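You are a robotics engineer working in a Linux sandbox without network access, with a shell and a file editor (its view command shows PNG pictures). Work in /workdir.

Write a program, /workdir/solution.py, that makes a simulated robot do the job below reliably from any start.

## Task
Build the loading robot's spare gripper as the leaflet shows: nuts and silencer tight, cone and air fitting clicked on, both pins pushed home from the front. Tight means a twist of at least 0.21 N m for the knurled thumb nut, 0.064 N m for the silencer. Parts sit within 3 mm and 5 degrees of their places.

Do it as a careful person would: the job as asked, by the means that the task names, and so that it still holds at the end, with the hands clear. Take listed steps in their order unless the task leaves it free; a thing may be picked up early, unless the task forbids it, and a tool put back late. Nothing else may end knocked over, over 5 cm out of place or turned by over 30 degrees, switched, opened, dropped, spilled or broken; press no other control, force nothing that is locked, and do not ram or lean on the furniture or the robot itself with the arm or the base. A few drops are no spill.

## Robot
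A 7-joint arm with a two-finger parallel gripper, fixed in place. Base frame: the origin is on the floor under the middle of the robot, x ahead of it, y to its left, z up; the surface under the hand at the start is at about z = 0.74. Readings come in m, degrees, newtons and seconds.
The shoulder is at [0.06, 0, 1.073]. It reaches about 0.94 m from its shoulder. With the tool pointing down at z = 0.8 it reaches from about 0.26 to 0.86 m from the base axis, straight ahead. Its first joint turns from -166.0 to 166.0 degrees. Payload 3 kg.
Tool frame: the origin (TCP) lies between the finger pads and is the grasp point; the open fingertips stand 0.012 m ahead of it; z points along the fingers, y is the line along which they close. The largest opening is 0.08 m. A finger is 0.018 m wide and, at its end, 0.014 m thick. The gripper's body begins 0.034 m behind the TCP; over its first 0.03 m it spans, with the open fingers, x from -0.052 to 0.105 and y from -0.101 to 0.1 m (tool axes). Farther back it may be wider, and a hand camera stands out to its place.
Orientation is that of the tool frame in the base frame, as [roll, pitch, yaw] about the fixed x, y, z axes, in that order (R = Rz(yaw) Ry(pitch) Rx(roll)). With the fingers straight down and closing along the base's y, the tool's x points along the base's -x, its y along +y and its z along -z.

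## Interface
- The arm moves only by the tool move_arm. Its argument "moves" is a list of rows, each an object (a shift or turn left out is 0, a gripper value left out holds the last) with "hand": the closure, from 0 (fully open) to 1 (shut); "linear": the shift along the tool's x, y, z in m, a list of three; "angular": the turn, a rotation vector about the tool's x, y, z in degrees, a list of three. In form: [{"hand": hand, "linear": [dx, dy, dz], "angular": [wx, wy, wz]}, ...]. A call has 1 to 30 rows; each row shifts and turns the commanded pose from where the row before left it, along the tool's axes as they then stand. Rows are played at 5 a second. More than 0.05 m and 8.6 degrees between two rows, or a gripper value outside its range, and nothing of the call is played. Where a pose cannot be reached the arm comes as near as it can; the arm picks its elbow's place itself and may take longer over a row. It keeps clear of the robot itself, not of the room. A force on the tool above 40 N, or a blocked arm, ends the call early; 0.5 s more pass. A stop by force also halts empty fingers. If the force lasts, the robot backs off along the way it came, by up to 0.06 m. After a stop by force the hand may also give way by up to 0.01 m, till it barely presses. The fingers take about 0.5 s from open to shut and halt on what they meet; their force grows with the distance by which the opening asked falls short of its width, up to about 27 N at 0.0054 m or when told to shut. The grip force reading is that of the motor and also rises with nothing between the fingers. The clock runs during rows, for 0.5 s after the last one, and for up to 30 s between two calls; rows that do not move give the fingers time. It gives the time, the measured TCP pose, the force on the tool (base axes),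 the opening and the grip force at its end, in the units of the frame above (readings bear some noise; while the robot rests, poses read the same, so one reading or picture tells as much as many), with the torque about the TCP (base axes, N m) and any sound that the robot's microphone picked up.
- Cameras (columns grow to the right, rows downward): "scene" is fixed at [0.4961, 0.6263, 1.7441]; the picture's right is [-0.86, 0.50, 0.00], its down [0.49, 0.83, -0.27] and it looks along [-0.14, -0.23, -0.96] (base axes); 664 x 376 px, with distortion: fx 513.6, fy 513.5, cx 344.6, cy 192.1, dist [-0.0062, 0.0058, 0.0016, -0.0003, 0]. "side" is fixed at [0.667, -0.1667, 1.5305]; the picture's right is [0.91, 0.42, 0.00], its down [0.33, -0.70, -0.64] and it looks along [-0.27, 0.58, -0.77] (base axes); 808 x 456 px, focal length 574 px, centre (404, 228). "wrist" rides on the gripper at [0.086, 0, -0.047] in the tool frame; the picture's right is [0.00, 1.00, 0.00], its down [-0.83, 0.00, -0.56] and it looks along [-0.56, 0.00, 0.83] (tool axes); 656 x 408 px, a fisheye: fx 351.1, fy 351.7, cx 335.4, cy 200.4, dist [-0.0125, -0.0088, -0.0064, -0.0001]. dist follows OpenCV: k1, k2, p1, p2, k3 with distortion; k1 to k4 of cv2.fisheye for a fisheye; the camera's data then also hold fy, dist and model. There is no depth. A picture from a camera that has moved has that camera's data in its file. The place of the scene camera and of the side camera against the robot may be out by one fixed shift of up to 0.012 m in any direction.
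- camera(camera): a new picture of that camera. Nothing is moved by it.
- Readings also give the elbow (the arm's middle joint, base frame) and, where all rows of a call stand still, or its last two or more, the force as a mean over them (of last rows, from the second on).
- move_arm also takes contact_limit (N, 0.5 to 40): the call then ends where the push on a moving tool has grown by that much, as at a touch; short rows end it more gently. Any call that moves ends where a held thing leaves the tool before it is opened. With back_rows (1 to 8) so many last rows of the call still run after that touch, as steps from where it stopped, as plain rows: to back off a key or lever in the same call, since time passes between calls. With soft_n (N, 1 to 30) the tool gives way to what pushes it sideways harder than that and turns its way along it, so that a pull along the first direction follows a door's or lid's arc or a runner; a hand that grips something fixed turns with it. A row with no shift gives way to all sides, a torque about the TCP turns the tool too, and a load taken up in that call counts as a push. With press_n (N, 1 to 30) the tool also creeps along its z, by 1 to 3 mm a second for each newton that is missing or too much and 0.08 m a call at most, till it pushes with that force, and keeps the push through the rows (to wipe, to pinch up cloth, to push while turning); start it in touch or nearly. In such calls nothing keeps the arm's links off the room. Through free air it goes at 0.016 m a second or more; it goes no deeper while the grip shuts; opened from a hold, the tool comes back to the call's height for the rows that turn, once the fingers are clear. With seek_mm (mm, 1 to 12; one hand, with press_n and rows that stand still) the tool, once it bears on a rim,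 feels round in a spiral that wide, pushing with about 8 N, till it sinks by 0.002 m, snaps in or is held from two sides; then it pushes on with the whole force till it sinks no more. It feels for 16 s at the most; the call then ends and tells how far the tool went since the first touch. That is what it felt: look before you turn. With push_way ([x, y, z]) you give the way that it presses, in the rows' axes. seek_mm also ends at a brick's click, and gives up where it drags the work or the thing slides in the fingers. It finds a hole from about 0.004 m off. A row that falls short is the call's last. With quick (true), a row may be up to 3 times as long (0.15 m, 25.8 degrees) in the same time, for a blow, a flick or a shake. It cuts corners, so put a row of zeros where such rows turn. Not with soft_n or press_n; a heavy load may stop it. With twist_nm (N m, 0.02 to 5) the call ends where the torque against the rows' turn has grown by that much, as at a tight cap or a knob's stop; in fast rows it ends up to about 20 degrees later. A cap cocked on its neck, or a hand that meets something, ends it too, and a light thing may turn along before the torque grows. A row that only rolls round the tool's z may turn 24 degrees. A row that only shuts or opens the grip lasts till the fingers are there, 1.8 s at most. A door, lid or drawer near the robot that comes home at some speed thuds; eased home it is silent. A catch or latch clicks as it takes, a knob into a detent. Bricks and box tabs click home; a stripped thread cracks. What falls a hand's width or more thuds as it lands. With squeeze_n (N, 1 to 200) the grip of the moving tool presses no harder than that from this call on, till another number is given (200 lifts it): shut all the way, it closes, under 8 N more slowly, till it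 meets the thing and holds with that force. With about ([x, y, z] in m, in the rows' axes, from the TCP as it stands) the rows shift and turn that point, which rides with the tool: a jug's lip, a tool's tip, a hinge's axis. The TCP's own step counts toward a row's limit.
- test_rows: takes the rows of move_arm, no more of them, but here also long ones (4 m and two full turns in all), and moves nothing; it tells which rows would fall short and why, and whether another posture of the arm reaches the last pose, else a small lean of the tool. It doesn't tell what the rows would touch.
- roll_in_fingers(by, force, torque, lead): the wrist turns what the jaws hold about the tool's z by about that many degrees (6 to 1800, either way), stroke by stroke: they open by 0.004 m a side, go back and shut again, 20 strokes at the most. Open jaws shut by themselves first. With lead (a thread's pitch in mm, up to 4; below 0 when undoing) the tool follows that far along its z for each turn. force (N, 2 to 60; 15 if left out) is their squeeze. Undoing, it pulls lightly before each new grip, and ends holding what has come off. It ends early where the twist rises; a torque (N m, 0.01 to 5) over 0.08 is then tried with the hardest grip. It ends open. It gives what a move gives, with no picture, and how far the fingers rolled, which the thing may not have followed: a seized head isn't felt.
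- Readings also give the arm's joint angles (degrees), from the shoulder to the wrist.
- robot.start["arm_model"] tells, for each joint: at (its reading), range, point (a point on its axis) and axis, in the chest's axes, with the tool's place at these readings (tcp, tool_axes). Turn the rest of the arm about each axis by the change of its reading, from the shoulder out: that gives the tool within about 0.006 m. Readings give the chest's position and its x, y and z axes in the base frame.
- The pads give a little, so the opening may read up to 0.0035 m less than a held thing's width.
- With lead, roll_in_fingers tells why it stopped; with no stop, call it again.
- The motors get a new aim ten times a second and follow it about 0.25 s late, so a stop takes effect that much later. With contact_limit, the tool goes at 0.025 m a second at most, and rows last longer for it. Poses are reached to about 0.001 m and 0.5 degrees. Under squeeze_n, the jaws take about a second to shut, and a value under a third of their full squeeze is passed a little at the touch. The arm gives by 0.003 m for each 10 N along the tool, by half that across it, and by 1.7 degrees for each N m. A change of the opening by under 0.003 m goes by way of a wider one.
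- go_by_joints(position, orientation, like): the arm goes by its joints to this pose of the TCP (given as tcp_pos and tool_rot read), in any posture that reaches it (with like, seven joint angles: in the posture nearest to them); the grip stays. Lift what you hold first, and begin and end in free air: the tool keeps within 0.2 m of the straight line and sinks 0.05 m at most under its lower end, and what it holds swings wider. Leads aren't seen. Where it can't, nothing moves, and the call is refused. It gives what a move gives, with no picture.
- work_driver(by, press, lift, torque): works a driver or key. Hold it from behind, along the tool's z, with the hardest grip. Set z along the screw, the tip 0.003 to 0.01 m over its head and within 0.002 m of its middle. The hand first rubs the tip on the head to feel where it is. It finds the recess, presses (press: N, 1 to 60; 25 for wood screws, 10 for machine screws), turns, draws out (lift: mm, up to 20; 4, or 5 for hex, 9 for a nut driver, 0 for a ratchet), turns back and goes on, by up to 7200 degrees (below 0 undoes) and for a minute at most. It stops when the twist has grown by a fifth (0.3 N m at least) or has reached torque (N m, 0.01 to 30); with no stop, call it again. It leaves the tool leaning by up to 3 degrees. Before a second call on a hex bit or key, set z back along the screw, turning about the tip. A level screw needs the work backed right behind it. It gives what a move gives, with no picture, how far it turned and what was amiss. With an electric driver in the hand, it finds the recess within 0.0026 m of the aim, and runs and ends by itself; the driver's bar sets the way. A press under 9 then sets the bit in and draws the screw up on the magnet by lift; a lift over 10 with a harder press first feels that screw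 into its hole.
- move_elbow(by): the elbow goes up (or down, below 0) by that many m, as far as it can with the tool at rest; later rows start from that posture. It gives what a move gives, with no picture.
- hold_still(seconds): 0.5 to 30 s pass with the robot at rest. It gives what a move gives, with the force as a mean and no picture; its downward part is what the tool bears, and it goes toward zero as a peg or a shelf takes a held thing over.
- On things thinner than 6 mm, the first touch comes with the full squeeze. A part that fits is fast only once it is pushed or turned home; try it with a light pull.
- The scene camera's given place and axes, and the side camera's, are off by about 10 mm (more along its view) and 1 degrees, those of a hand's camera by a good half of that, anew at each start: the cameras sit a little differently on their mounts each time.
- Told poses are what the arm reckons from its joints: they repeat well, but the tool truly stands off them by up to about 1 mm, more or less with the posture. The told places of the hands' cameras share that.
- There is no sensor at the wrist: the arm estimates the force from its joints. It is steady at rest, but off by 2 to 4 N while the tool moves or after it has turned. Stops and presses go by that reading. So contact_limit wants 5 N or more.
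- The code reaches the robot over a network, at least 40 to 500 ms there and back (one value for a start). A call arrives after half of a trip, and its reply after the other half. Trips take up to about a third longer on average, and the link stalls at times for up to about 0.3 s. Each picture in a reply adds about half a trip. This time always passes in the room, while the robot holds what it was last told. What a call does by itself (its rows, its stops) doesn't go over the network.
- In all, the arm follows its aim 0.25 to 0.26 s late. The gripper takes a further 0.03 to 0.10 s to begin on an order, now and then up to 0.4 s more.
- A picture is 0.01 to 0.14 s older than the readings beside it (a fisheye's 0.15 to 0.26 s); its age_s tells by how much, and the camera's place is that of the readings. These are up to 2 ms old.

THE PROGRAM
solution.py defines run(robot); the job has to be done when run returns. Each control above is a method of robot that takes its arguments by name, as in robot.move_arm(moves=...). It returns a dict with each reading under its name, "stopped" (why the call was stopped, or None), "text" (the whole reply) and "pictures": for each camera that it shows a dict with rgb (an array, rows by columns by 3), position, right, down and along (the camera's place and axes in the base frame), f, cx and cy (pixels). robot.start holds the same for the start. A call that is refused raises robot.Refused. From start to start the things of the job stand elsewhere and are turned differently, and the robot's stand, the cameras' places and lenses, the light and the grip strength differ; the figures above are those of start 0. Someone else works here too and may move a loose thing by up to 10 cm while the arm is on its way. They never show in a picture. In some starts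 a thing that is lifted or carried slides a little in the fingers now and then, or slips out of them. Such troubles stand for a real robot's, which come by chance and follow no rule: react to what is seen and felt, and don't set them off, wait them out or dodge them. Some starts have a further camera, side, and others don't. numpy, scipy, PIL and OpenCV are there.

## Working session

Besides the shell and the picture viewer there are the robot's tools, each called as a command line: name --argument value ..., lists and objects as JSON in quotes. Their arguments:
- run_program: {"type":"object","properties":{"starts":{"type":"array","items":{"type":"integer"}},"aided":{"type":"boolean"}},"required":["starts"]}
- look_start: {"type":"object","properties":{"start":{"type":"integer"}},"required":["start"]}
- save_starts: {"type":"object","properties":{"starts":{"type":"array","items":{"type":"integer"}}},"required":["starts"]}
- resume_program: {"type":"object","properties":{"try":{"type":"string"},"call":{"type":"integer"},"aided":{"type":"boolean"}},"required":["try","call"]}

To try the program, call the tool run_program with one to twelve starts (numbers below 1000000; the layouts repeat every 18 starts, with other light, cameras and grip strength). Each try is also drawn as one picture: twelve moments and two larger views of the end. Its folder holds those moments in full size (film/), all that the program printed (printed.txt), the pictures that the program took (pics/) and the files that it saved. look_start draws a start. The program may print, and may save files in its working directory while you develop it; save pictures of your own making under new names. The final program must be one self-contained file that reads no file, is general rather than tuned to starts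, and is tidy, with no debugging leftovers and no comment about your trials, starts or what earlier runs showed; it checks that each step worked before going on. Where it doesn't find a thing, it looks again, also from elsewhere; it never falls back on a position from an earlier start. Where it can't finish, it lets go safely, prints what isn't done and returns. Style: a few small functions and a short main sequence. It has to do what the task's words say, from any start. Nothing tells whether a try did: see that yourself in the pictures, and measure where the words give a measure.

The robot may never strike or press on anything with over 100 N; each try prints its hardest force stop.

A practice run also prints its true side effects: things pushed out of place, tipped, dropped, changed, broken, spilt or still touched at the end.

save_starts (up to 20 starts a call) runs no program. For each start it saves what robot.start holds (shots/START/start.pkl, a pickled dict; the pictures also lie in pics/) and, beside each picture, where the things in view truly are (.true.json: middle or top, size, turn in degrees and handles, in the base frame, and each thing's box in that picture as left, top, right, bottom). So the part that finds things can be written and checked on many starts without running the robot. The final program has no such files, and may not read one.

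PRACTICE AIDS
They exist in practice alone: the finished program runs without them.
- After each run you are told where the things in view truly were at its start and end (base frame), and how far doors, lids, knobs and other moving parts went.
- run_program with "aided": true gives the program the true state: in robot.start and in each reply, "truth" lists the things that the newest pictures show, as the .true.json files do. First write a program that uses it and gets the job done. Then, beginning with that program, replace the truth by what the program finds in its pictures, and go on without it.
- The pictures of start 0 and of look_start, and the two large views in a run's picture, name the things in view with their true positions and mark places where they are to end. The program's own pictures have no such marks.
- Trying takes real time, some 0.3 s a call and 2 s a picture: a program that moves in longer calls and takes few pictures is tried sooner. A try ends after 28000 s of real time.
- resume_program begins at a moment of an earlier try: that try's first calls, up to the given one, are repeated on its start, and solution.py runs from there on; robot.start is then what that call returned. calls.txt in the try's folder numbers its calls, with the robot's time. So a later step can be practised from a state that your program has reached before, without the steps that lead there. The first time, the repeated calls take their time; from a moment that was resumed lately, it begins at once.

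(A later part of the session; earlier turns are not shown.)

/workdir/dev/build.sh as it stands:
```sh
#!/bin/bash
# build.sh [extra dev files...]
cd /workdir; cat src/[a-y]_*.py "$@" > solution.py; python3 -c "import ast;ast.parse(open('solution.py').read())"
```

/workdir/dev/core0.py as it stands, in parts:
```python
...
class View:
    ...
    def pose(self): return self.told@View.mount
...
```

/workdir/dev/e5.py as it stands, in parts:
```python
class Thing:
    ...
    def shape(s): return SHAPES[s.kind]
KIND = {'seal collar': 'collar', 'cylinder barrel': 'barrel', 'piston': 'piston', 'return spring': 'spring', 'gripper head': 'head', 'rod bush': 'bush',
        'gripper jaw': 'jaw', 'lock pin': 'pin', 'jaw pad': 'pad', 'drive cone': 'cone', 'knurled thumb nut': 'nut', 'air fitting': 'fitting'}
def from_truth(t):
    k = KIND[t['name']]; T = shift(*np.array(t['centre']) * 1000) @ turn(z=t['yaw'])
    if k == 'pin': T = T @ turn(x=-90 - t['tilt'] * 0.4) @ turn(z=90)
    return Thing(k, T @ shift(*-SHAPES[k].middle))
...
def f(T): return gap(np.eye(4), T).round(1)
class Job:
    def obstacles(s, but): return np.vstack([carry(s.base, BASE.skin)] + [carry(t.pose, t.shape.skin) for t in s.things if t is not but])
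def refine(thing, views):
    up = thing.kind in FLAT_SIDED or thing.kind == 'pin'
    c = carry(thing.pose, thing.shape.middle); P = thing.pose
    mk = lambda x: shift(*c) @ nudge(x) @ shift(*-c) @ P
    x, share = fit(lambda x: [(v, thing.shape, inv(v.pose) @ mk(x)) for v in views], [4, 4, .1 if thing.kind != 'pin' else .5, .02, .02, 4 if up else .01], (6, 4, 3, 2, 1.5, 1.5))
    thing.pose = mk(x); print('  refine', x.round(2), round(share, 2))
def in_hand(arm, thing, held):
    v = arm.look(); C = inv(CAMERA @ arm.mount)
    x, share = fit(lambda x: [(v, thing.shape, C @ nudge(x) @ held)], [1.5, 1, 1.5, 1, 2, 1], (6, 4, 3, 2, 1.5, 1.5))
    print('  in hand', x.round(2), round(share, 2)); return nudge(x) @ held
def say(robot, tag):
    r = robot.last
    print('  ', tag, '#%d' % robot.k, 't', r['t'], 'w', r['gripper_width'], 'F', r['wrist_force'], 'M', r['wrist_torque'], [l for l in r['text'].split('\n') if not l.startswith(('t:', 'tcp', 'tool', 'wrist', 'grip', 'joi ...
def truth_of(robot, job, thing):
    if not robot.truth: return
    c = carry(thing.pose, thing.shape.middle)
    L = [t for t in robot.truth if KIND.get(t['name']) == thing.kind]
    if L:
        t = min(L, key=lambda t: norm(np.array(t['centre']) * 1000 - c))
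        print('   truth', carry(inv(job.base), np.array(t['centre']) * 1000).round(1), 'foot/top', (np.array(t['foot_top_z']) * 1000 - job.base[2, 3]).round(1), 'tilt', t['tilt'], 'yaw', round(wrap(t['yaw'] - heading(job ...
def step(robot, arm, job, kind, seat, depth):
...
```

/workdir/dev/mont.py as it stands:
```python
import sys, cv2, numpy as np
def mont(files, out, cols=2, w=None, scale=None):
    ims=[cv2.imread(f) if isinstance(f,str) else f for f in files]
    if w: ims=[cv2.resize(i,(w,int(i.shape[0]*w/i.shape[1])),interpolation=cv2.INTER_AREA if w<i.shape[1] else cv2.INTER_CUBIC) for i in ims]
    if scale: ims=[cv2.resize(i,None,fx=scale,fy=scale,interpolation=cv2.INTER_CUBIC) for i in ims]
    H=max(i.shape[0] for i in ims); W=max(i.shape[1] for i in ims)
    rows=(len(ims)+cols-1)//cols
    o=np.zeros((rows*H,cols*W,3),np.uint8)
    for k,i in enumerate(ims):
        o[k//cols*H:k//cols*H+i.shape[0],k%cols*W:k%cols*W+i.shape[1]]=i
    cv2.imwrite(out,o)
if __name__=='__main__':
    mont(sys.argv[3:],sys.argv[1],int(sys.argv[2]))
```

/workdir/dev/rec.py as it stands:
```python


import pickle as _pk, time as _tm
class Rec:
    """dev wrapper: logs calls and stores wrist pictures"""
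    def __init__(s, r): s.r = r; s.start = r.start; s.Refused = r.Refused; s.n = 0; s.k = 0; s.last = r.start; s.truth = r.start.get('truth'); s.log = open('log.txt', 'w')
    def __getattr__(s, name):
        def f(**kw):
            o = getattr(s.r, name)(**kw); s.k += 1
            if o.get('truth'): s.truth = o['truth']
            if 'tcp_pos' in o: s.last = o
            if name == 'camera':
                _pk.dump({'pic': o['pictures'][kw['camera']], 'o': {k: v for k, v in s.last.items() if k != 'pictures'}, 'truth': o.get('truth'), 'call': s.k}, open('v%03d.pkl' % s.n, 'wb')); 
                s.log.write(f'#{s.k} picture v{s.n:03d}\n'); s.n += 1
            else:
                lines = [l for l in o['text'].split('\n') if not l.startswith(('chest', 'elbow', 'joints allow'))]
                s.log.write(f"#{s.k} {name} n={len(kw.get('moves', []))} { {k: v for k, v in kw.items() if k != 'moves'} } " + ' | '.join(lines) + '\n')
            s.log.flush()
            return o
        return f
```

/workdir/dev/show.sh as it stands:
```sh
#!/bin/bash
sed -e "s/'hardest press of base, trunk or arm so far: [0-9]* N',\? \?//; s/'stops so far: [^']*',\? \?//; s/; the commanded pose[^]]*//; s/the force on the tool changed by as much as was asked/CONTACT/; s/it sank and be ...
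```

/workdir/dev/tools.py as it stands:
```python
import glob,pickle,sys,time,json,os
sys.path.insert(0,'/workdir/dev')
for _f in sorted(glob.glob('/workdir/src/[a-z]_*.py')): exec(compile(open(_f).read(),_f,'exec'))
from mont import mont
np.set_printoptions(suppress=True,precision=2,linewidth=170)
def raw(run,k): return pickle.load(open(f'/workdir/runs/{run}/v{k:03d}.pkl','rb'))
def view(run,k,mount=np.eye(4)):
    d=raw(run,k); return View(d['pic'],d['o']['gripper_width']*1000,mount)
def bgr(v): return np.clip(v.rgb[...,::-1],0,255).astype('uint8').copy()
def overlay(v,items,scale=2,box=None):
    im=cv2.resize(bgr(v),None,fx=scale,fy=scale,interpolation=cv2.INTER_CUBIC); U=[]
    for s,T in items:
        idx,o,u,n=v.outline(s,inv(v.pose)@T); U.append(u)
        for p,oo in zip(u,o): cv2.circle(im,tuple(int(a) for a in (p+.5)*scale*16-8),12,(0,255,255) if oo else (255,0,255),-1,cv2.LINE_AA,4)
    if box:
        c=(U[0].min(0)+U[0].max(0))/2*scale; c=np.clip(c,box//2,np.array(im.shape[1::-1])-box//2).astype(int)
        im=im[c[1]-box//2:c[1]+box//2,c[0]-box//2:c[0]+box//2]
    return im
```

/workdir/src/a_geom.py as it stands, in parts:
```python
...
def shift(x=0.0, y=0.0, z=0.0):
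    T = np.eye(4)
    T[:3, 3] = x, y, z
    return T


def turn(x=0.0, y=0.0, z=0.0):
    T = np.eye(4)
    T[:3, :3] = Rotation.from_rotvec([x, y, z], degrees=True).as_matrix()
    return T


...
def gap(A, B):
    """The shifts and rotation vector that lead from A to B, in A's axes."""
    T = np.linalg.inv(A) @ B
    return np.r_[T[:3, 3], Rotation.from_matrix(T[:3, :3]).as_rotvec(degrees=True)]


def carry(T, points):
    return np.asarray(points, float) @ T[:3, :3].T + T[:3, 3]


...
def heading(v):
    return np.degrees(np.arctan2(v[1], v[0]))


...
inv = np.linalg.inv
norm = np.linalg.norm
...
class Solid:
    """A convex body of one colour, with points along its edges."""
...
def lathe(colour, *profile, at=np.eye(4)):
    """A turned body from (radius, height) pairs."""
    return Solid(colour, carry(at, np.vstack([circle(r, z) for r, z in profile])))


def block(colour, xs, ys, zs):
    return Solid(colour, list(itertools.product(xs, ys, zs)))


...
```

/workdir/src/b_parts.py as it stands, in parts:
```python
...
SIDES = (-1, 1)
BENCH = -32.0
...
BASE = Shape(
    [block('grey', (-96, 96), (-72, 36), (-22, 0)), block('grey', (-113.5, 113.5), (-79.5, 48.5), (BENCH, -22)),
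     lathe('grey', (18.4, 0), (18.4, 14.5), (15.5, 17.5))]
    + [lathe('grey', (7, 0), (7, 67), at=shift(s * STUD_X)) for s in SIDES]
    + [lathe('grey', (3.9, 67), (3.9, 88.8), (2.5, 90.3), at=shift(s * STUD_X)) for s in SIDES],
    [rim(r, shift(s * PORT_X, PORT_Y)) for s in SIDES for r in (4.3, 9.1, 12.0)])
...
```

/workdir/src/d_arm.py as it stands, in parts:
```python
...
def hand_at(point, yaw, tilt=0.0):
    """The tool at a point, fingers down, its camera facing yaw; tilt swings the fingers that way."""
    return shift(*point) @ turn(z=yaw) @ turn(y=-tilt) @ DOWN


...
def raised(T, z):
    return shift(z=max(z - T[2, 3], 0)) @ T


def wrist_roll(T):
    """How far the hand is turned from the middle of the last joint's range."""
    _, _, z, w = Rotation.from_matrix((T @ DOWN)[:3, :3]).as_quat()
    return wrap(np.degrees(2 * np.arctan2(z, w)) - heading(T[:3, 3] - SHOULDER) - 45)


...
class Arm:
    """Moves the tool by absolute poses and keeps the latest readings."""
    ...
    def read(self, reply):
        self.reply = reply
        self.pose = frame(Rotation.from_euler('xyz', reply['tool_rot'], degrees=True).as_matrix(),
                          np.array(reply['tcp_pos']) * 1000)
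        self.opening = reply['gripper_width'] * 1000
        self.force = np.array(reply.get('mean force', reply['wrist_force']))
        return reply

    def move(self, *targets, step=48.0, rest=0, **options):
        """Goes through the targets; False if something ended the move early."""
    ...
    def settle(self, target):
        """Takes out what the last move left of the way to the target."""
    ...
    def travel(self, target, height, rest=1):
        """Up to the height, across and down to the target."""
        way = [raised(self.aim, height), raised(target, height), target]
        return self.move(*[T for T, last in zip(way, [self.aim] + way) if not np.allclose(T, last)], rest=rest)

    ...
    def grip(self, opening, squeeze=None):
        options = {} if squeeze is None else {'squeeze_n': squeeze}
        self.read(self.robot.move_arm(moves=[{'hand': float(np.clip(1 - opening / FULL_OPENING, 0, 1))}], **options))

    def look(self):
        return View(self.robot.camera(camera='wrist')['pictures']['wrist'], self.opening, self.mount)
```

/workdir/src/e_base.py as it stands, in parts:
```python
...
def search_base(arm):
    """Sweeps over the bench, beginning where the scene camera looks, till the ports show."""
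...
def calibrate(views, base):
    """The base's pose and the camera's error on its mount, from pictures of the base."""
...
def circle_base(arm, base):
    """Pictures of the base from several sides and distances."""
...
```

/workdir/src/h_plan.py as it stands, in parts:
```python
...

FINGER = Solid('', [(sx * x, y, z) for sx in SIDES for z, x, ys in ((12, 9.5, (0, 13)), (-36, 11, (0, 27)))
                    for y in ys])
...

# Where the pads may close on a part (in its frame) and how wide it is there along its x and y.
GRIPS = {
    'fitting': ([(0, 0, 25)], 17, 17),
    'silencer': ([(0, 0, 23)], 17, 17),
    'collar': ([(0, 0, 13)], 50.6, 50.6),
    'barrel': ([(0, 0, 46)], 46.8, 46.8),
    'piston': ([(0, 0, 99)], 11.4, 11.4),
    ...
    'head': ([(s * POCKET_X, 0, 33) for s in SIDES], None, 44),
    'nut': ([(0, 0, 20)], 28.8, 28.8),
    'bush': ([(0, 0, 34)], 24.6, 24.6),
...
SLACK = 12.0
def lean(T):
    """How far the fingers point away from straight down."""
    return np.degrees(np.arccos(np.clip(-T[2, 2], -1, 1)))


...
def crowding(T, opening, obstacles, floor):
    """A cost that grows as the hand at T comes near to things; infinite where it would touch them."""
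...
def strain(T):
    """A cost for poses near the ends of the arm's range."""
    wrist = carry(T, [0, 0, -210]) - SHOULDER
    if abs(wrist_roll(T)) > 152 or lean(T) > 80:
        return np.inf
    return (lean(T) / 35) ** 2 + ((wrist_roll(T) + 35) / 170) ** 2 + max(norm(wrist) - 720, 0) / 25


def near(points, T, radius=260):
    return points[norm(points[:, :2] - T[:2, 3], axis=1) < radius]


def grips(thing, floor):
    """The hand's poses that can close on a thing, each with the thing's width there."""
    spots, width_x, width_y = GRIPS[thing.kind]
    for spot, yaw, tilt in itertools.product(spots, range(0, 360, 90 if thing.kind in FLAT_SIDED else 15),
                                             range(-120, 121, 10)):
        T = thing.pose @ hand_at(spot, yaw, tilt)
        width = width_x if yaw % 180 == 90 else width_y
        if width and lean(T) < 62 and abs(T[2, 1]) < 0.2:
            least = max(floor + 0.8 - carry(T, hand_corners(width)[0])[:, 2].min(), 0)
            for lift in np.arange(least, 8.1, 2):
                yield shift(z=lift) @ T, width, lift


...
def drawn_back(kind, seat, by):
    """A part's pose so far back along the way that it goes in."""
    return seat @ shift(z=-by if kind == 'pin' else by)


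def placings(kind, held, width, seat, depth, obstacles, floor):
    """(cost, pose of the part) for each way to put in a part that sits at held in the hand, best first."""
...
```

View /tmp/m.png

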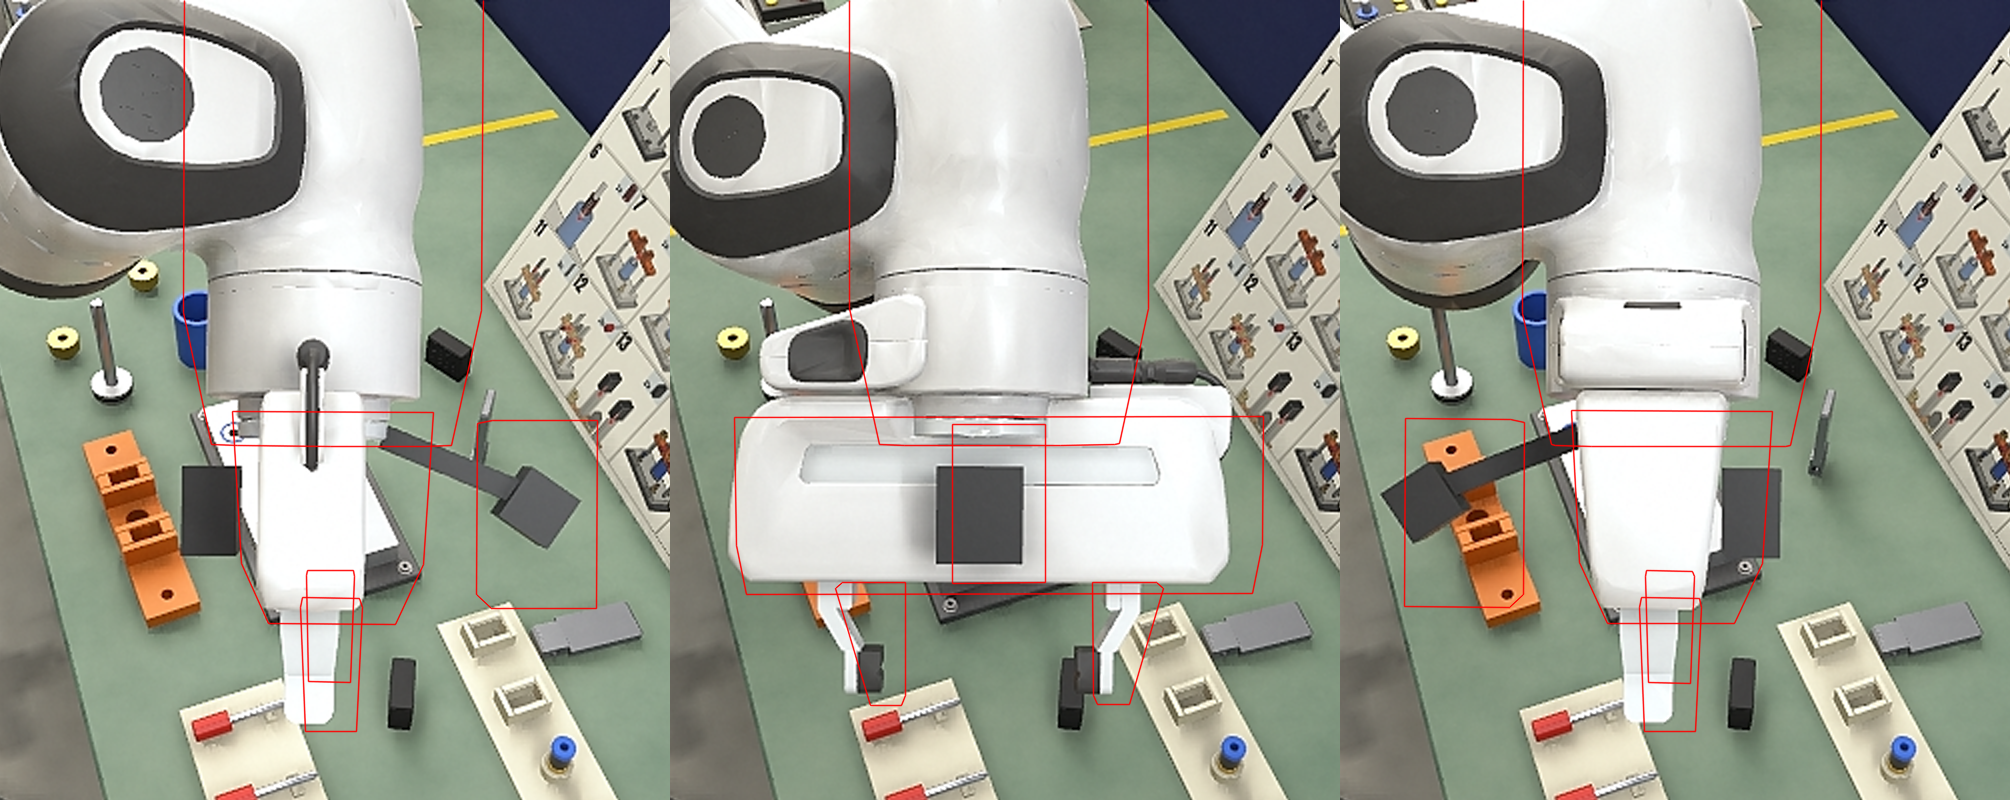

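```bash
cd /workdir; sed -n '80,88p;244,250p' runs/006_start1/log.txt | cut -c1-520 | sed 's/joint angles[^|]*|//; s/tool_rot[^|]*|//'; echo; sed -n '64,66p' runs/006_start17/log.txt | cut -c1-600; dev/show.sh runs/006_start1/printed.txt | grep -v -e "open #" -e "  over" | sed -n '171,215p'
```

```text
#80 move_arm n=1 {} t: 126.9 | tcp_pos: [0.7157, 0.0622, 0.7783] |  wrist_force: [0.5, -2.8, 0.5] | wrist_torque: [0.71, -0.22, -0.11] | gripper_width: 0.063 | grip_force: 0.0 | joint angles: [-26.4, 51.4, 35.4, 98.1, -40.6, 44.0, 20.0]
#81 move_arm n=6 {'contact_limit': 8} t: 128.7 | tcp_pos: [0.7154, 0.0628, 0.7541] |  wrist_force: [0.8, 0.1, -0.8] | wrist_torque: [-0.17, 0.13, -0.02] | gripper_width: 0.063 | grip_force: 0.1 | joint angles: [-25.0, 53.9, 33.6, 97.0, -41.7, 42.2, 20.6]
#82 move_arm n=2 {} t: 129.7 | tcp_pos: [0.7154, 0.0628, 0.7541] |  wrist_force: [0.0, -0.1, 1.0] | wrist_torque: [-0.15, 0.13, -0.04] | gripper_width: 0.063 | grip_force: 0.0 | joint angles: [-25.0, 53.9, 33.6, 97.0, -41.7, 42.2, 20.6]
#83 move_arm n=2 {} t: 130.7 | tcp_pos: [0.7154, 0.0628, 0.7541] |  wrist_force: [-0.7, -0.1, 3.1] | wrist_torque: [-0.13, 0.22, -0.04] | gripper_width: 0.063 | grip_force: 0.1 | joint angles: [-25.0, 53.9, 33.6, 97.0, -41.7, 42.2, 20.6]
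#84 move_arm n=2 {} t: 131.7 | tcp_pos: [0.7156, 0.0628, 0.7541] |  wrist_force: [2.0, -0.1, 4.8] | wrist_torque: [-0.17, -0.07, -0.1] | gripper_width: 0.063 | grip_force: 0.0 | joint angles: [-24.9, 53.9, 33.5, 96.9, -41.5, 42.2, 20.8]
#85 move_arm n=1 {'squeeze_n': 200} t: 132.5 | tcp_pos: [0.7149, 0.0631, 0.7542] |  wrist_force: [0.7, 0.4, -0.3] | mean force: [0.02, -0.41, 9.69] | wrist_torque: [-0.25, 0.16, -0.07] | gripper_width: 0.0573 | grip_force: 0.1 |  stops so far: 1, the hardest at 40 N | stopped in row 1: the force on the tool passed its limit at 40 N (the readings are from after the stop); the commanded pose is now the measured one
#86 move_arm n=2 {} t: 133.5 | tcp_pos: [0.7156, 0.0631, 0.7541] |  wrist_force: [1.1, 0.0, 0.0] | mean force: [0.46, -0.35, 0.55] | wrist_torque: [-0.15, 0.2, 0.05] | gripper_width: 0.0573 | grip_force: 0.0 |  stops so far: 1, the hardest at 40 N
#87 move_arm n=2 {} t: 134.6 | tcp_pos: [0.7152, 0.0631, 0.7747] |  wrist_force: [0.8, -1.7, 0.1] | wrist_torque: [0.17, 0.21, -0.08] | gripper_width: 0.0573 | grip_force: 0.0 |  stops so far: 1, the hardest at 40 N
#88 move_arm n=19 {} t: 138.9 | tcp_pos: [0.4901, -0.3079, 0.8194] |  wrist_force: [0.4, 3.5, 0.7] | wrist_torque: [-0.48, 0.19, 0.41] | gripper_width: 0.0573 | grip_force: 0.1 |  stops so far: 1, the hardest at 40 N
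#244 move_arm n=2 {} t: 739.7 | tcp_pos: [0.6627, -0.2023, 0.7743] |  wrist_force: [-0.8, 1.3, 0.8] | wrist_torque: [-0.06, -0.34, -0.09] | gripper_width: 0.037 | grip_force: 0.1 |  stops so far: 1, the hardest at 40 N
#245 move_arm n=1 {'squeeze_n': 200} t: 740.7 | tcp_pos: [0.6626, -0.2024, 0.7743] |  wrist_force: [-1.1, 1.0, 1.3] | mean force: [-0.82, 1.13, 1.29] | wrist_torque: [-0.24, -0.19, -0.04] | gripper_width: 0.0239 | grip_force: 44.4 |  stops so far: 1, the hardest at 40 N
#246 move_arm n=2 {} t: 741.7 | tcp_pos: [0.6626, -0.2024, 0.7743] |  wrist_force: [-1.1, 0.9, 1.3] | mean force: [-1.04, 0.98, 1.33] | wrist_torque: [-0.21, -0.19, -0.04] | gripper_width: 0.0239 | grip_force: 44.8 |  stops so far: 1, the hardest at 40 N
#247 move_arm n=2 {} t: 742.8 | tcp_pos: [0.6629, -0.2023, 0.7948] |  wrist_force: [0.9, 1.4, 0.9] | wrist_torque: [-0.15, 0.14, -0.16] | gripper_width: 0.013 | grip_force: 0.1 |  stops so far: 1, the hardest at 40 N
#248 move_arm n=13 {} t: 744.0 | tcp_pos: [0.6647, -0.2019, 0.8535] |  wrist_force: [1.1, 0.9, 4.1] | wrist_torque: [-0.31, 0.06, 0.02] | gripper_width: 0.0 | grip_force: 34.4 |  stops so far: 1, the hardest at 40 N | stopped in row 3: the held thing left the tool; the commanded pose is now the measured one
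#249 picture v046
#250 move_arm n=9 {} t: 746.5 | tcp_pos: [0.4899, -0.3085, 0.9353] |  wrist_force: [0.9, -1.6, -0.4] | wrist_torque: [0.36, -0.14, -0.08] | gripper_width: 0.0 | grip_force: 34.8 |  stops so far: 1, the hardest at 40 N

#64 move_arm n=10 {'press_n': 6, 'push_way': [0.0079, 0.0099, 0.9999]} t: 113.7 | tcp_pos: [0.4184, 0.3054, 0.7935] | tool_rot: [-179.5, 0.8, -149.9] | wrist_force: [-2.8, 0.7, 4.9] | mean force: [-2.11, 0.79, 5.3] | wrist_torque: [-0.13, -0.45, 0.08] | gripper_width: 0.0163 | grip_force: 29.8 | joint angles: [69.7, 22.9, -24.5, 141.1, 27.3, 19.1, -9.1]
#65 picture v020
#66 roll_in_fingers n=0 {'by': 360, 'force': 12, 'torque': 0.09, 'lead': 1.25} t: 125.8 | tcp_pos: [0.4184, 0.3051, 0.7933] | tool_rot: [-179.5, 1.3, -170.2] | wrist_force: [-2.0, 0.8, 0.2] | mean force: [-1.95, 0.56, 0.37] | wrist_torque: [-0.3, -0.09, 0.05] | gripper_width: 0.0279 | grip_force: 0.1 | joint angles: [73.6, 23.8, -27.8, 141.0, 30.2, 19.5, 9.4] | fingers rolled: 9.0 | strokes: 2 | stopped: the twist at the wrist rose to the torque asked for
   in #295 t 831.8 w 0.0318 F [-0.3, -1.5, -1.1] ["stopped in row 4: CONTACT]
  pressed [0.1 0.8 1.3]
   press #296 t 834.4 w 0.0318 F [-5.7, 6.4, 15.0] []
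   truth [-32.   -1.1 122.6]  tilt 0 yaw -180 mine [-31.   -0.6 125.2]
jaw #301
  plan 0.33 lean 0.0 roll -48.0 w 31.6 place lean 0.0 roll 39.0
  refine [-0.13 -0.17  0.   -0.    0.    1.07] 0.63
   truth [ 297.9 -185.6    9.5]  tilt 0 yaw 55 mine [ 298.1 -185.6    9.6]
   gripped #311 t 854.0 w 0.0318 F [-1.5, 1.3, -0.6] []
  in hand [ 0.42  0.68 -3.56 -0.04 -0.56  0.22] 0.82
   truth [ 31.6   0.4 163.6]  tilt 0 yaw 179 mine [ 32.4  -0.2 166.4]
  left [-0.2  1.1 22.2]
   in #318 t 864.9 w 0.0318 F [-1.4, 1.5, -3.0] ["stopped in row 4: CONTACT]
  pressed [0.9 0.6 2.7]
   press #319 t 867.5 w 0.0318 F [-5.1, 6.0, 15.2] []
   truth [ 29.5  -0.3 122.6]  tilt 0 yaw -180 mine [ 30.3  -0.3 126.5]
pin #324
  plan 5.06 lean 18.0 roll -30.0 w 15.4 place lean 20.0 roll -59.0
  refine [ 0.93 -0.03 -0.15 -0.   -0.   -0.  ] 0.78
   truth [ 188.9 -125.   -16.4]  tilt 5 yaw 0 mine [ 188.2 -124.4  -16.6]
   gripped #334 t 891.3 w 0.0143 F [-0.4, -0.8, 0.4] []
  in hand [ 1.76  0.75  0.89 -0.18 -0.08 -0.17] 0.7
   truth [-31.8 -76.1  88.6]  tilt 5 yaw 0 mine [-32.4 -74.9  89.9]
  left [  0.2   0.8 -10.2]
   in #342 t 906.0 w 0.0143 F [2.1, 2.2, -0.4] ["stopped in row 24: CONTACT]
  pressed [ 0.1  0.5 -7.6]
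   press #343 t 908.6 w 0.0141 F [-6.6, 11.5, 1.6] []
  sought [-2.   3.3 -5.3]
   seek #344 t 925.5 w 0.0141 F [-0.6, 6.2, -11.7] ['went: [0.0031, 0.0, 0.0025]', ]
   truth [-33.4 -18.1  90.6]  tilt 15 yaw -3 mine [-33.1 -16.7  95.1]
pin #349
  plan 5.1 lean 18.0 roll -21.0 w 15.4 place lean 20.0 roll -52.0
  refine [ 0.05  0.03 -0.2  -0.   -0.   -0.  ] 0.8
   truth [ 248.3 -124.9  -16.4]  tilt 5 yaw 0 mine [ 248.2 -124.9  -16.6]
   gripped #357 t 942.6 w 0.0144 F [-0.6, 1.0, -0.9] []
  in hand [ 0.6   0.81  1.69  0.17 -2.71  0.82] 0.77
   truth [ 29.7 -75.2  90.6]  tilt 5 yaw 0 mine [ 30.5 -74.   91.8]
  left [ -0.8   0.5 -12.5]
   in #362 t 954.3 w 0.0144 F [-1.1, 2.2, 2.0] ["stopped in row 22: CONTACT]
  pressed [-0.7  0.5 -8.3]
   press #363 t 956.9 w 0.0144 F [-8.8, 10.9, -0.6] []
  sought [ -3.4   1.  -14.3]
   seek #364 t 973.7 w 0.0143 F [-5.6, 6.0, 2.2] ['went: [-0.0035, 0.0042, 0.0017]', ]
   truth [ 29.6 -27.1  90.6]  tilt 15 yaw 0 mine [ 30.6 -25.7  93.2]
pad #369
```

```bash
cd /workdir
python3 - <<'E'
s=open('src/h_plan.py').read()
a=s.index("FINGER = "); b=s.index("# Where the pads")
s=s[:a]+"""FINGER = Solid('', [(sx * x, y, z) for sx in SIDES for z, x, ys in ((12, 9.5, (0, 14)), (-34, 11, (0, 27))) for y in ys])
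BODY = [Solid('', [(sx * x, sy * 102, z) for sx in SIDES for sy in SIDES for z, x in ((-34, 19), (-108, 32))]),
        block('', (-53, -20), (-17, 17), (-84, -45)),
        Solid('', [(x, sy * 14, z) for sy in SIDES for x, z in ((74, -62), (96, -48), (110, -70), (88, -84))]),
        Solid('', [(x, sy * 6, z) for sy in SIDES for x, z in ((20, -93), (20, -104), (80, -68), (84, -79))]),
        lathe('', (46, -108), (92, -112), (92, -150), (60, -165), (60, -280))]

"""+s[b:]
s=s.replace("floor + 0.8","floor + 2.5").replace("'nut': ([(0, 0, 20)]","'nut': ([(0, 0, 19)]").replace("'silencer': ([(0, 0, 23)]","'silencer': ([(0, 0, 25)]").replace("'collar': ([(0, 0, 13)]","'collar': ([(0, 0, 14.5)]")
open('src/h_plan.py','w').write(s)
E
cat > dev/e7.py <<'E'

def mz(arm): return round(float(np.array(arm.reply['wrist_torque']) @ arm.pose[:3, 2]), 3)
def heard(arm): return ([l for l in arm.reply['text'].split('\n') if l.startswith('heard')], (arm.reply['stopped'] or '')[:40])
def fetch(robot, arm, job, kind, seat, depth, yaw=None, tilt=0, spot=None, lift=0):
    base = job.base; floor = base[2, 3] + BENCH; seat = base @ seat
    thing = [t for t in job.things if t.kind == kind and not t.built][0]
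    obs = job.obstacles(thing); top = obs[:, 2].max(); print(kind, '#%d' % robot.k)
    o1, o2 = near(obs, thing.pose), near(obs, seat)
    G = sorted([(strain(T) + crowding(T, w + SLACK, o1, floor) + lf / 4, T, w) for T, w, lf in grips(thing, floor) if abs(lean(T) - tilt) < 4 and lf >= lift], key=lambda g: g[0])
    best = []
    for c, T, w in G[:40]:
        if not np.isfinite(c) or best and c > min(b[0] for b in best): break
        P = placings(kind, inv(T) @ thing.pose, w, seat, depth, o2, floor)
        if P: best.append((c + P[0][0], T, w, P[0][1]))
    c, T, w, end = min(best, key=lambda b: b[0]); G = inv(thing.pose) @ T
    if yaw is not None: end = seat @ turn(z=yaw - heading(-(inv(base) @ seat @ G)[:3, 0]))
    arm.grip(80)
    arm.travel(T @ shift(z=-max(55, thing.shape.middle[2] * 2 - GRIPS[kind][0][0][2] + 30)), top + 30)
    refine(thing, [arm.look()])
    T = thing.pose @ G
    arm.grip(w + SLACK)
    arm.move(T @ shift(z=-25)); arm.move(T, step=5, rest=1, contact_limit=8); arm.settle(T)
    arm.grip(0, 200); arm.move(rest=2); say(robot, 'gripped')
    held = inv(arm.pose) @ thing.pose
    held = shift(y=-carry(held, GRIPS[kind][0][0])[1]) @ held
    hang = T[2, 3] - carry(thing.pose, thing.shape.corners)[:, 2].min()
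    arm.move(shift(z=20) @ arm.aim, step=10)
    arm.travel(drawn_back(kind, end, depth + 8) @ inv(held), top + max(hang, 12) + 15)
    held = in_hand(arm, thing, held); thing.pose = arm.pose @ held; truth_of(robot, job, thing)
    goal = lambda by: drawn_back(kind, end, by) @ inv(held)
    left = lambda: gap(end, arm.pose @ held)[:3].round(1)
    arm.move(goal(depth + 3), rest=1); arm.settle(goal(depth + 3)); print('  over', left())
    return thing, end, held, w, goal, left
def put(robot, arm, job, kind, seat, depth, ok, **kw):
    thing, end, held, w, goal, left = fetch(robot, arm, job, kind, seat, depth, **kw)
    arm.move(goal(ok - 5), step=2, rest=1, contact_limit=6); print('  left', left()); say(robot, 'in')
    way = (inv(arm.aim) @ end)[:3, 2] * (1 if kind == 'pin' else -1)
    if abs(left()[2]) > ok:
        arm.move(rest=5, press_n=9, push_way=way.round(4).tolist(), seek_mm=3); print('  sought', left()); say(robot, 'seek')
    thing.pose = end; thing.built = True
    return thing, end, held, w, goal, left
def away(robot, arm, job, thing, w):
    arm.grip(w + 6); arm.move(shift(z=30) @ arm.aim, step=8)
    arm.move(raised(arm.aim, job.obstacles(None)[:, 2].max() + 25), rest=1); arm.grip(80); arm.look(); truth_of(robot, job, thing)
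def tz(robot, job, thing):
    c = carry(thing.pose, thing.shape.middle)
    L = [t for t in robot.truth or [] if KIND.get(t['name'], t['name']) == thing.kind and norm(np.array(t['centre']) * 1000 - c) < 20]
    return [(round(t['foot_top_z'][0] * 1000 - job.base[2, 3], 1), t['yaw']) for t in L]
def screw(robot, arm, job, thing, w, n, per, squeezes, zf):
    T0 = arm.pose.copy(); arm.look(); print('  start', tz(robot, job, thing), 'noise', [(arm.move(rest=2), mz(arm))[1] for _ in range(5)])
    sq = iter(squeezes); force = next(sq); total = 0; last = None
    for k in range(45):
        M = []
        for i in range(n):
            opt = dict(press_n=5) if k == 0 else {}
            arm.move(arm.aim @ turn(z=per), rest=1, **opt); M.append(mz(arm))
            if heard(arm) != ([], ''): M.append(heard(arm))
        if k == 0:
            z0 = arm.pose[2, 3]; f0 = arm.force[2]; arm.move(shift(z=2.5) @ arm.aim, rest=3); print('  pull', round(arm.pose[2, 3] - z0, 2), round(f0, 1), arm.force.round(1)); arm.move(shift(z=-2.5) @ arm.aim, rest=1)
            T0[2, 3] = max(arm.pose[2, 3] - 3, zf)
        g = arm.reply['grip_force']; F = arm.force.round(1); wd = arm.opening
        arm.grip(w + 6); m_open = mz(arm)
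        arm.move(T0, rest=1); arm.look(); now = tz(robot, job, thing)
        print('  k', k, 'sq', force, 'g', g, 'w', round(wd, 1), 'M', M, 'open', m_open, 'back', mz(arm), 'F', F, now, 't', robot.last['t'], flush=True)
        mm = [m for m in M if isinstance(m, float)]
        if k > 1 and (last or min(mm[1:]) < min(base_m) - 0.08 or max(mm[1:]) > max(base_m) + 0.08):
            last = True; force = next(sq, None)
            if force is None: break
        if k == 1: base_m = mm[1:]
        arm.grip(0, force); arm.move(rest=2)
def run(robot):
    robot = Rec(robot); arm = Arm(robot); job = Job(); T0 = robot.truth
    base = search_base(arm); views = circle_base(arm, base)
    job.base, arm.mount = calibrate(views, base); print(f(job.base), f(arm.mount))
    job.things = [from_truth(t) for t in T0] + [Thing('silencer', job.base @ shift(350, 75, -25)), Thing('stand', job.base @ shift(265, 75, BENCH)), Thing('rack', job.base @ shift(220, -128, BENCH))]
    try:
        thing, end, held, w, goal, left = put(robot, arm, job, 'head', shift(z=67.3), 24, 3); away(robot, arm, job, thing, w)
        thing, end, held, w, goal, left = put(robot, arm, job, 'nut', shift(-80, 0, 81.3), 10, 8, yaw=90 + 45 + 100)
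        screw(robot, arm, job, thing, w, 8, 24, (8, 8, 12, 16, 22, 200, 200), job.base[2, 3] + 103); away(robot, arm, job, thing, w)
        thing, end, held, w, goal, left = put(robot, arm, job, 'silencer', shift(60, -54, -8.8), 9, 8.3, yaw=250 + 50 - 360 * 0)
    except Exception: 
        import traceback; traceback.print_exc()
E
cat > /tmp/t4.py <<'E'
exec(open('dev/tools.py').read())
base=shift(414,385,771.7)@turn(z=-45)
obs=carry(base,BASE.skin)
for z in (16,19,22):
  print(z,[ (y, round(wrist_roll(T)), round(crowding(T,23,obs,740),1)) for y in range(-180,180,10) for T in [base@hand_at((60,-54,z),y)] if np.isfinite(crowding(T,23,obs,740))])
E
python3 /tmp/t4.py
```

```text
16 [(-160, 70, np.float64(3.5)), (-150, 80, np.float64(1.3)), (-140, 90, np.float64(1.1)), (-130, 100, np.float64(2.6)), (-120, 110, np.float64(7.0)), (-110, 120, np.float64(7.2)), (-100, 130, np.float64(6.4)), (-90, 140, np.float64(2.3)), (-80, 150, np.float64(1.1)), (-70, 160, np.float64(1.3)), (-60, 170, np.float64(3.7)), (20, -110, np.float64(3.5)), (30, -100, np.float64(1.6)), (40, -90, np.float64(5.2)), (100, -30, np.float64(4.8)), (110, -20, np.float64(1.5)), (120, -10, np.float64(3.7))]
19 [(-160, 70, np.float64(3.2)), (-150, 80, np.float64(1.2)), (-140, 90, np.float64(1.1)), (-130, 100, np.float64(2.6)), (-120, 110, np.float64(4.7)), (-110, 120, np.float64(4.8)), (-100, 130, np.float64(4.3)), (-90, 140, np.float64(2.3)), (-80, 150, np.float64(1.1)), (-70, 160, np.float64(1.2)), (-60, 170, np.float64(3.4)), (20, -110, np.float64(3.2)), (30, -100, np.float64(1.6)), (40, -90, np.float64(5.2)), (100, -30, np.float64(4.8)), (110, -20, np.float64(1.5)), (120, -10, np.float64(3.4))]
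22 [(-160, 70, np.float64(3.0)), (-150, 80, np.float64(1.1)), (-140, 90, np.float64(1.2)), (-130, 100, np.float64(2.3)), (-120, 110, np.float64(3.2)), (-110, 120, np.float64(3.3)), (-100, 130, np.float64(3.0)), (-90, 140, np.float64(1.9)), (-80, 150, np.float64(1.1)), (-70, 160, np.float64(1.1)), (-60, 170, np.float64(3.2)), (20, -110, np.float64(3.0)), (30, -100, np.float64(1.6)), (40, -90, np.float64(5.2)), (100, -30, np.float64(4.8)), (110, -20, np.float64(1.5)), (120, -10, np.float64(3.2))]
```

```bash
cd /workdir; python3 - <<'E'
s=open('dev/e7.py').read()
a=s.index("        thing, end, held, w, goal, left = put(robot, arm, job, 'silencer'")
s=s[:a]+"""        thing, end, held, w, goal, left = put(robot, arm, job, 'jaw', shift(31, 0, 81.3), 22, 3); away(robot, arm, job, thing, w)
        seat = shift(31, -48.5, 92.3) @ turn(x=-90) @ turn(z=90)
        thing, end, held, w, goal, left = fetch(robot, arm, job, 'pin', seat, 48, tilt=20, lift=3)
        arm.move(goal(14), step=2, rest=1, contact_limit=6); print('  left', left()); say(robot, 'in')
        way = (inv(arm.aim) @ end)[:3, 2].round(4).tolist()
        if left()[2] < -16: arm.move(rest=5, press_n=9, push_way=way, seek_mm=3); print('  sought', left()); say(robot, 'seek')
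        thing.pose = arm.pose @ held; arm.grip(w + 8); arm.move(arm.aim @ shift(z=-40), rest=1); arm.look(); truth_of(robot, job, thing); arm.grip(0, 200)
        P = lambda y: job.base @ hand_at((31, y - 13, 92.3 + 7), 90, 20)
        arm.move(P(-48.5 - 25), rest=1); arm.move(P(-48.5 + 2), step=1.5, rest=1, contact_limit=6); say(robot, 'push'); print(f(inv(job.base) @ arm.pose))
        for F in (8, 14, 20, 28):
            arm.move(rest=10, press_n=F, push_way=(inv(arm.aim) @ job.base)[:3, 1].round(4).tolist()); say(robot, 'press'); print(f(inv(job.base) @ arm.pose))
        thing.pose = end; thing.built = True; arm.move(P(-70)); away(robot, arm, job, thing, w)
        thing, end, held, w, goal, left = put(robot, arm, job, 'silencer', shift(60, -54, -8.8), 9, 8.3, yaw=-90) if 0 else (None,) * 6
    except Exception: 
        import traceback; traceback.print_exc()
_run7 = run
def run(robot):
    if abs(robot.start['tcp_pos'][1]) > 0.25 and robot.start['tcp_pos'][1] > 0 and SIL(robot) is False: return _run7(robot)
"""
s=s[:s.index("        thing, end, held, w, goal, left = put(robot, arm, job, 'silencer', shift(60, -54, -8.8), 9, 8.3, yaw=-90) if 0")]+"""    except Exception: 
        import traceback; traceback.print_exc()
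"""
s=s.replace("""    try:
        thing, end, held, w, goal, left = put(robot, arm, job, 'head'""","""    try:
        if job.base[1, 3] < 200:
            thing, end, held, w, goal, left = put(robot, arm, job, 'silencer', shift(60, -54, -8.8), 9, 8.3, yaw=-92)
            screw(robot, arm, job, thing, w, 4, 16, (6, 6, 10, 15, 22, 200, 200), job.base[2, 3] + 19); away(robot, arm, job, thing, w)
            return
        thing, end, held, w, goal, left = put(robot, arm, job, 'head'""")
s=s.replace("for k in range(45)","for k in range(50 if n < 5 else 20)")
open('dev/e7.py','w').write(s)
E
dev/build.sh dev/rec.py dev/e5.py dev/e7.py
```

```text
(no output)
```

run_program --starts '[5,11]' --aided true

```text
start 5: the program ran to its end; ended at 560 s after 368 calls; force stops 1, the hardest at 40 N; side effects: none; picture: runs/007_start5/film.png
truly, at the start (base frame, m): seal collar middle [0.096, 0.732, 0.744], turned -133.0 degrees; cylinder barrel middle [0.34, 0.738, 0.769], turned -57.0 degrees; piston middle [0.266, 0.659, 0.796], turned -114.0 degrees; return spring middle [0.175, 0.505, 0.756], turned -71.0 degrees; gripper head middle [0.337, 0.391, 0.758], turned 130.0 degrees; rod bush middle [0.234, 0.509, 0.759], turned 161.0 degrees; gripper jaw middle [0.627, 0.506, 0.782], turned 106.0 degrees; lock pin middle [0.494, 0.269, 0.756], turned -45.0 degrees; jaw pad middle [0.548, 0.54, 0.757], turned -6.0 degrees; gripper jaw middle [0.605, 0.568, 0.782], turned 14.0 degrees; lock pin middle [0.537, 0.227, 0.756], turned -45.0 degrees; jaw pad middle [0.422, 0.644, 0.757], turned 65.0 degrees; drive cone middle [0.306, 0.622, 0.754], turned -51.0 degrees; knurled thumb nut middle [0.144, 0.549, 0.75], turned -9.0 degrees;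 knurled thumb nut middle [0.125, 0.611, 0.75], turned -57.0 degrees; air fitting middle [0.714, 0.332, 0.765], turned -45.0 degrees
truly, at the end (base frame, m): seal collar middle [0.096, 0.732, 0.744], turned -133.0 degrees; cylinder barrel middle [0.34, 0.738, 0.769], turned -57.0 degrees; piston middle [0.266, 0.659, 0.796], turned -114.0 degrees; return spring middle [0.175, 0.505, 0.756], turned -71.0 degrees; gripper head middle [0.45, 0.492, 0.857], turned 135.0 degrees; rod bush middle [0.234, 0.509, 0.759], turned 161.0 degrees; gripper jaw middle [0.472, 0.47, 0.895], turned 135.0 degrees; lock pin middle [0.496, 0.268, 0.756], turned -45.0 degrees; jaw pad middle [0.548, 0.54, 0.757], turned -6.0 degrees; gripper jaw middle [0.605, 0.568, 0.782], turned 14.0 degrees; lock pin middle [0.537, 0.227, 0.756], turned -45.0 degrees; jaw pad middle [0.422, 0.644, 0.757], turned 65.0 degrees; drive cone middle [0.306, 0.622, 0.754], turned -51.0 degrees; knurled thumb nut middle [0.392, 0.548, 0.863], turned 45.0 degrees; knurled thumb nut middle [0.125, 0.611, 0.75], turned -57.0 degrees; air fitting middle [0.714, 0.332, 0.765], turned -45.0 degrees
0.081, -0.029, -0.114, -0.124, -0.127, -0.208] open -0.078 back -0.159 F [ 1.6 -4.9  2.6] [(np.float64(81.6), 46.0)] t 437.4
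  k 18 sq 12 g 11.2 w 28.3 M [-0.291, -0.242, -0.223, -0.1, -0.127, -0.107, -0.102, -0.218] open -0.117 back -0.13 F [ 5.4 -2.6  1.2] [(np.float64(81.6), 46.0)] t 457.9
  k 19 sq 16 g 11.6 w 28.1 M [-0.142, -0.244, -0.161, -0.058, -0.21, -0.27, -0.206, -0.12] open 0.061 back -0.172 F [ 0.  -4.8  1.6] [(np.float64(81.6), 45.0)] t 478.7
   truth [-81.2  -0.7  91.6] foot/top [ 81.6 102.6] tilt 0 yaw 90 mine [-80.    0.   91.6]
jaw #317
  refine [ 0.35 -0.81 -0.01 -0.   -0.    0.26] 0.41
   gripped #326 t 499.3 w 0.0078 F [0.4, 0.3, 0.5] M [-0.08, -0.03, 0.01] []
  in hand [ 0.3   0.   -0.48 -0.34 -0.57  0.37] 0.68
   truth [ 30.6  -0.4 154.6] foot/top [112.6 197.6] tilt 0 yaw -180 mine [ 31.6  -0.6 154.7]
  over [ 0.5  0.  24.8]
  left [-0.1 -0.1 -0.2]
   in #332 t 508.3 w 0.0078 F [0.1, -0.5, 2.4] M [0.03, -0.06, 0.04] []
   truth [ 31.2   0.4 123.6] foot/top [ 81.6 166.6] tilt 0 yaw -179 mine [ 31.    0.  124.2]
pin #337
  refine [ 0.29  0.64 -0.35 -0.    0.   -0.02] 0.84
   gripped #345 t 523.7 w 0.0184 F [0.1, -0.1, -0.1] M [0.0, -0.02, 0.0] ['stops so far: 1, the hardest at 40 N']
  in hand [-0.4   0.49 -0.68 -0.2  -0.59 -0.38] 0.57
   truth [ 190.7 -124.2  -15.6] foot/top [-24.4  -6.4] tilt 5 yaw 0 mine [ 32.3 -66.9  94.1]
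  over [  0.3  -0.2 -51.1]
  left [ -0.6  -0.4 -15.3]
   in #352 t 535.3 w 0.0175 F [-0.1, -0.9, 1.1] M [-0.02, 0.07, 0.02] ['stops so far: 1, the hardest at 40 N']
   truth [ 190.7 -124.2  -15.6] foot/top [-24.4  -6.4] tilt 5 yaw 0 mine [ 31.5 -26.6  92.4]
   push #358 t 544.5 w 0.0 F [0.0, 0.2, 0.3] M [-0.02, 0.14, 0.08] ['stops so far: 1, the hardest at 40 N']
[  31.4  -61.4   98.9 -116.5  116.8   20.5]
   press #359 t 547.1 w 0.0 F [-4.4, -4.2, 0.6] M [0.35, -0.3, 0.04] ['stops so far: 1, the hardest at 40 N']
[  31.5  -44.7   98.5 -116.2  116.5   21. ]
   press #360 t 549.6 w 0.0 F [-10.3, -9.2, 0.0] M [0.57, -0.57, 0.25] ['stops so far: 1, the hardest at 40 N']
[  31.5  -42.9   98.  -115.8  116.    21.5]
   press #361 t 552.2 w 0.0 F [-13.8, -14.0, -1.5] M [0.91, -0.79, 0.14] ['stops so far: 1, the hardest at 40 N']
[  31.9  -41.4   98.  -115.5  115.9   21.9]
   press #362 t 554.8 w 0.0 F [-19.0, -19.3, -2.5] M [1.13, -1.08, 0.03] ['stops so far: 1, the hardest at 40 N']
[  31.6  -39.6   97.5 -115.1  115.5   22.3]
   truth [ 190.7 -124.2  -15.6] foot/top [-24.4  -6.4] tilt 5 yaw 0 mine [ 31.  -11.3  92.3]

start 11: the program ran to its end; ended at 213 s after 131 calls; force stops 3, the hardest at 47 N; side effects: none; picture: runs/007_start11/film.png
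truly, at the start (base frame, m): seal collar middle [0.359, 0.429, 0.744], turned -112.0 degrees; cylinder barrel middle [0.593, -0.028, 0.769], turned -6.0 degrees; piston middle [0.689, 0.124, 0.796], turned 111.0 degrees; return spring middle [0.641, 0.056, 0.756], turned 164.0 degrees; gripper head middle [0.362, 0.142, 0.758], turned -64.0 degrees; rod bush middle [0.567, 0.255, 0.759], turned 7.0 degrees; gripper jaw middle [0.669, -0.014, 0.782], turned -99.0 degrees; lock pin middle [0.39, -0.159, 0.756], turned -90.0 degrees; jaw pad middle [0.733, -0.144, 0.757], turned 46.0 degrees; gripper jaw middle [0.495, -0.297, 0.782], turned 83.0 degrees; lock pin middle [0.39, -0.219, 0.756], turned -90.0 degrees; jaw pad middle [0.507, -0.348, 0.757], turned -17.0 degrees; drive cone middle [0.598, 0.398, 0.754], turned 131.0 degrees; knurled thumb nut middle [0.425, 0.301, 0.75], turned 99.0 degrees; knurled thumb nut middle [0.439, 0.369, 0.75], turned -99.0 degrees; air fitting middle [0.59, -0.27, 0.765], turned -90.0 degrees
truly, at the end (base frame, m): seal collar middle [0.359, 0.429, 0.744], turned -112.0 degrees; cylinder barrel middle [0.593, -0.028, 0.769], turned -6.0 degrees; piston middle [0.689, 0.124, 0.796], turned 111.0 degrees; return spring middle [0.641, 0.056, 0.756], turned 164.0 degrees; gripper head middle [0.362, 0.142, 0.758], turned -64.0 degrees; rod bush middle [0.567, 0.255, 0.759], turned 7.0 degrees; gripper jaw middle [0.669, -0.014, 0.782], turned -99.0 degrees; lock pin middle [0.39, -0.159, 0.756], turned -90.0 degrees; jaw pad middle [0.733, -0.144, 0.757], turned 46.0 degrees; gripper jaw middle [0.495, -0.297, 0.782], turned 83.0 degrees; lock pin middle [0.39, -0.219, 0.756], turned -90.0 degrees; jaw pad middle [0.507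, -0.348, 0.757], turned -17.0 degrees; drive cone middle [0.598, 0.398, 0.754], turned 131.0 degrees; knurled thumb nut middle [0.425, 0.301, 0.75], turned 99.0 degrees; knurled thumb nut middle [0.439, 0.369, 0.75], turned -99.0 degrees; air fitting middle [0.59, -0.27, 0.765], turned -90.0 degrees
[514.8  30.7 771.8  -0.    0.  -89.7] [-1.3  7.2  4.6  0.   0.5 -0.4]
silencer #12
  refine [-0.99  2.45 -0.   -0.   -0.   -0.  ] 0.19
   gripped #23 t 42.3 w 0.0 F [-1.7, 0.7, -0.9] M [-0.09, -0.3, 0.11] ['stops so far: 3, the hardest at 47 N']
  in hand [ 0.43 -0.06  0.43  0.01 -1.05 -0.02] 0.17
  over [-0.2  0.4 11.6]
  left [-0.5  0.2  3. ]
   in #30 t 58.1 w 0.0 F [0.8, -1.2, 0.9] M [-0.03, 0.08, 0.12] ['stops so far: 3, the hardest at 47 N']
  start [] noise [-0.132, -0.133, -0.123, -0.102, -0.122]
  pull 1.9 -0.5 [ 1.6 -0.3 -1. ]
  k 0 sq 6 g 22.6 w 0.0 M [-0.221, -0.201, -0.188, -0.165] open -0.125 back -0.167 F [2.8 1.3 1.7] [] t 78.7
  k 1 sq 6 g 17.0 w 0.0 M [-0.201, -0.091, -0.016, 0.026] open 0.025 back -0.066 F [ 1.4 -0.9  1.1] [] t 93.1
  k 2 sq 6 g 4.2 w 0.0 M [-0.177, -0.04, 0.058, 0.018] open 0.049 back -0.288 F [ 1.1 -0.2 -1.7] [] t 107.5
  k 3 sq 6 g 5.7 w 0.0 M [-0.202, -0.176, -0.109, -0.236] open -0.244 back 0.018 F [ 1.7 -1.8 -0.9] [] t 121.8
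  k 4 sq 6 g 5.7 w 0.0 M [-0.064, -0.032, -0.172, -0.169] open -0.139 back -0.134 F [ 1.6 -1.5  3. ] [] t 136.3
  k 5 sq 10 g 5.5 w 0.0 M [-0.057, 0.041, -0.157, -0.166] open -0.166 back -0.067 F [ 2.4 -0.7  0.6] [] t 150.8
  k 6 sq 15 g 0.0 w 0.0 M [-0.15, -0.048, -0.131, -0.093] open -0.111 back -0.147 F [ 0.9 -0.9  0.2] [] t 164.6
  k 7 sq 22 g 0.1 w 0.5 M [-0.063, -0.193, -0.139, -0.168] open -0.156 back -0.192 F [ 2.8  0.  -0.2] [] t 178.4
  k 8 sq 200 g 19.7 w 0.0 M [-0.312, -0.105, -0.34, -0.182] open -0.174 back -0.151 F [ 2.  -1.9  2. ] [] t 192.1
  k 9 sq 200 g 22.6 w 0.0 M [0.018, 0.006, 0.005, -0.085] open -0.066 back -0.119 F [ 2.4 -1.1  1.5] [] t 205.6
```

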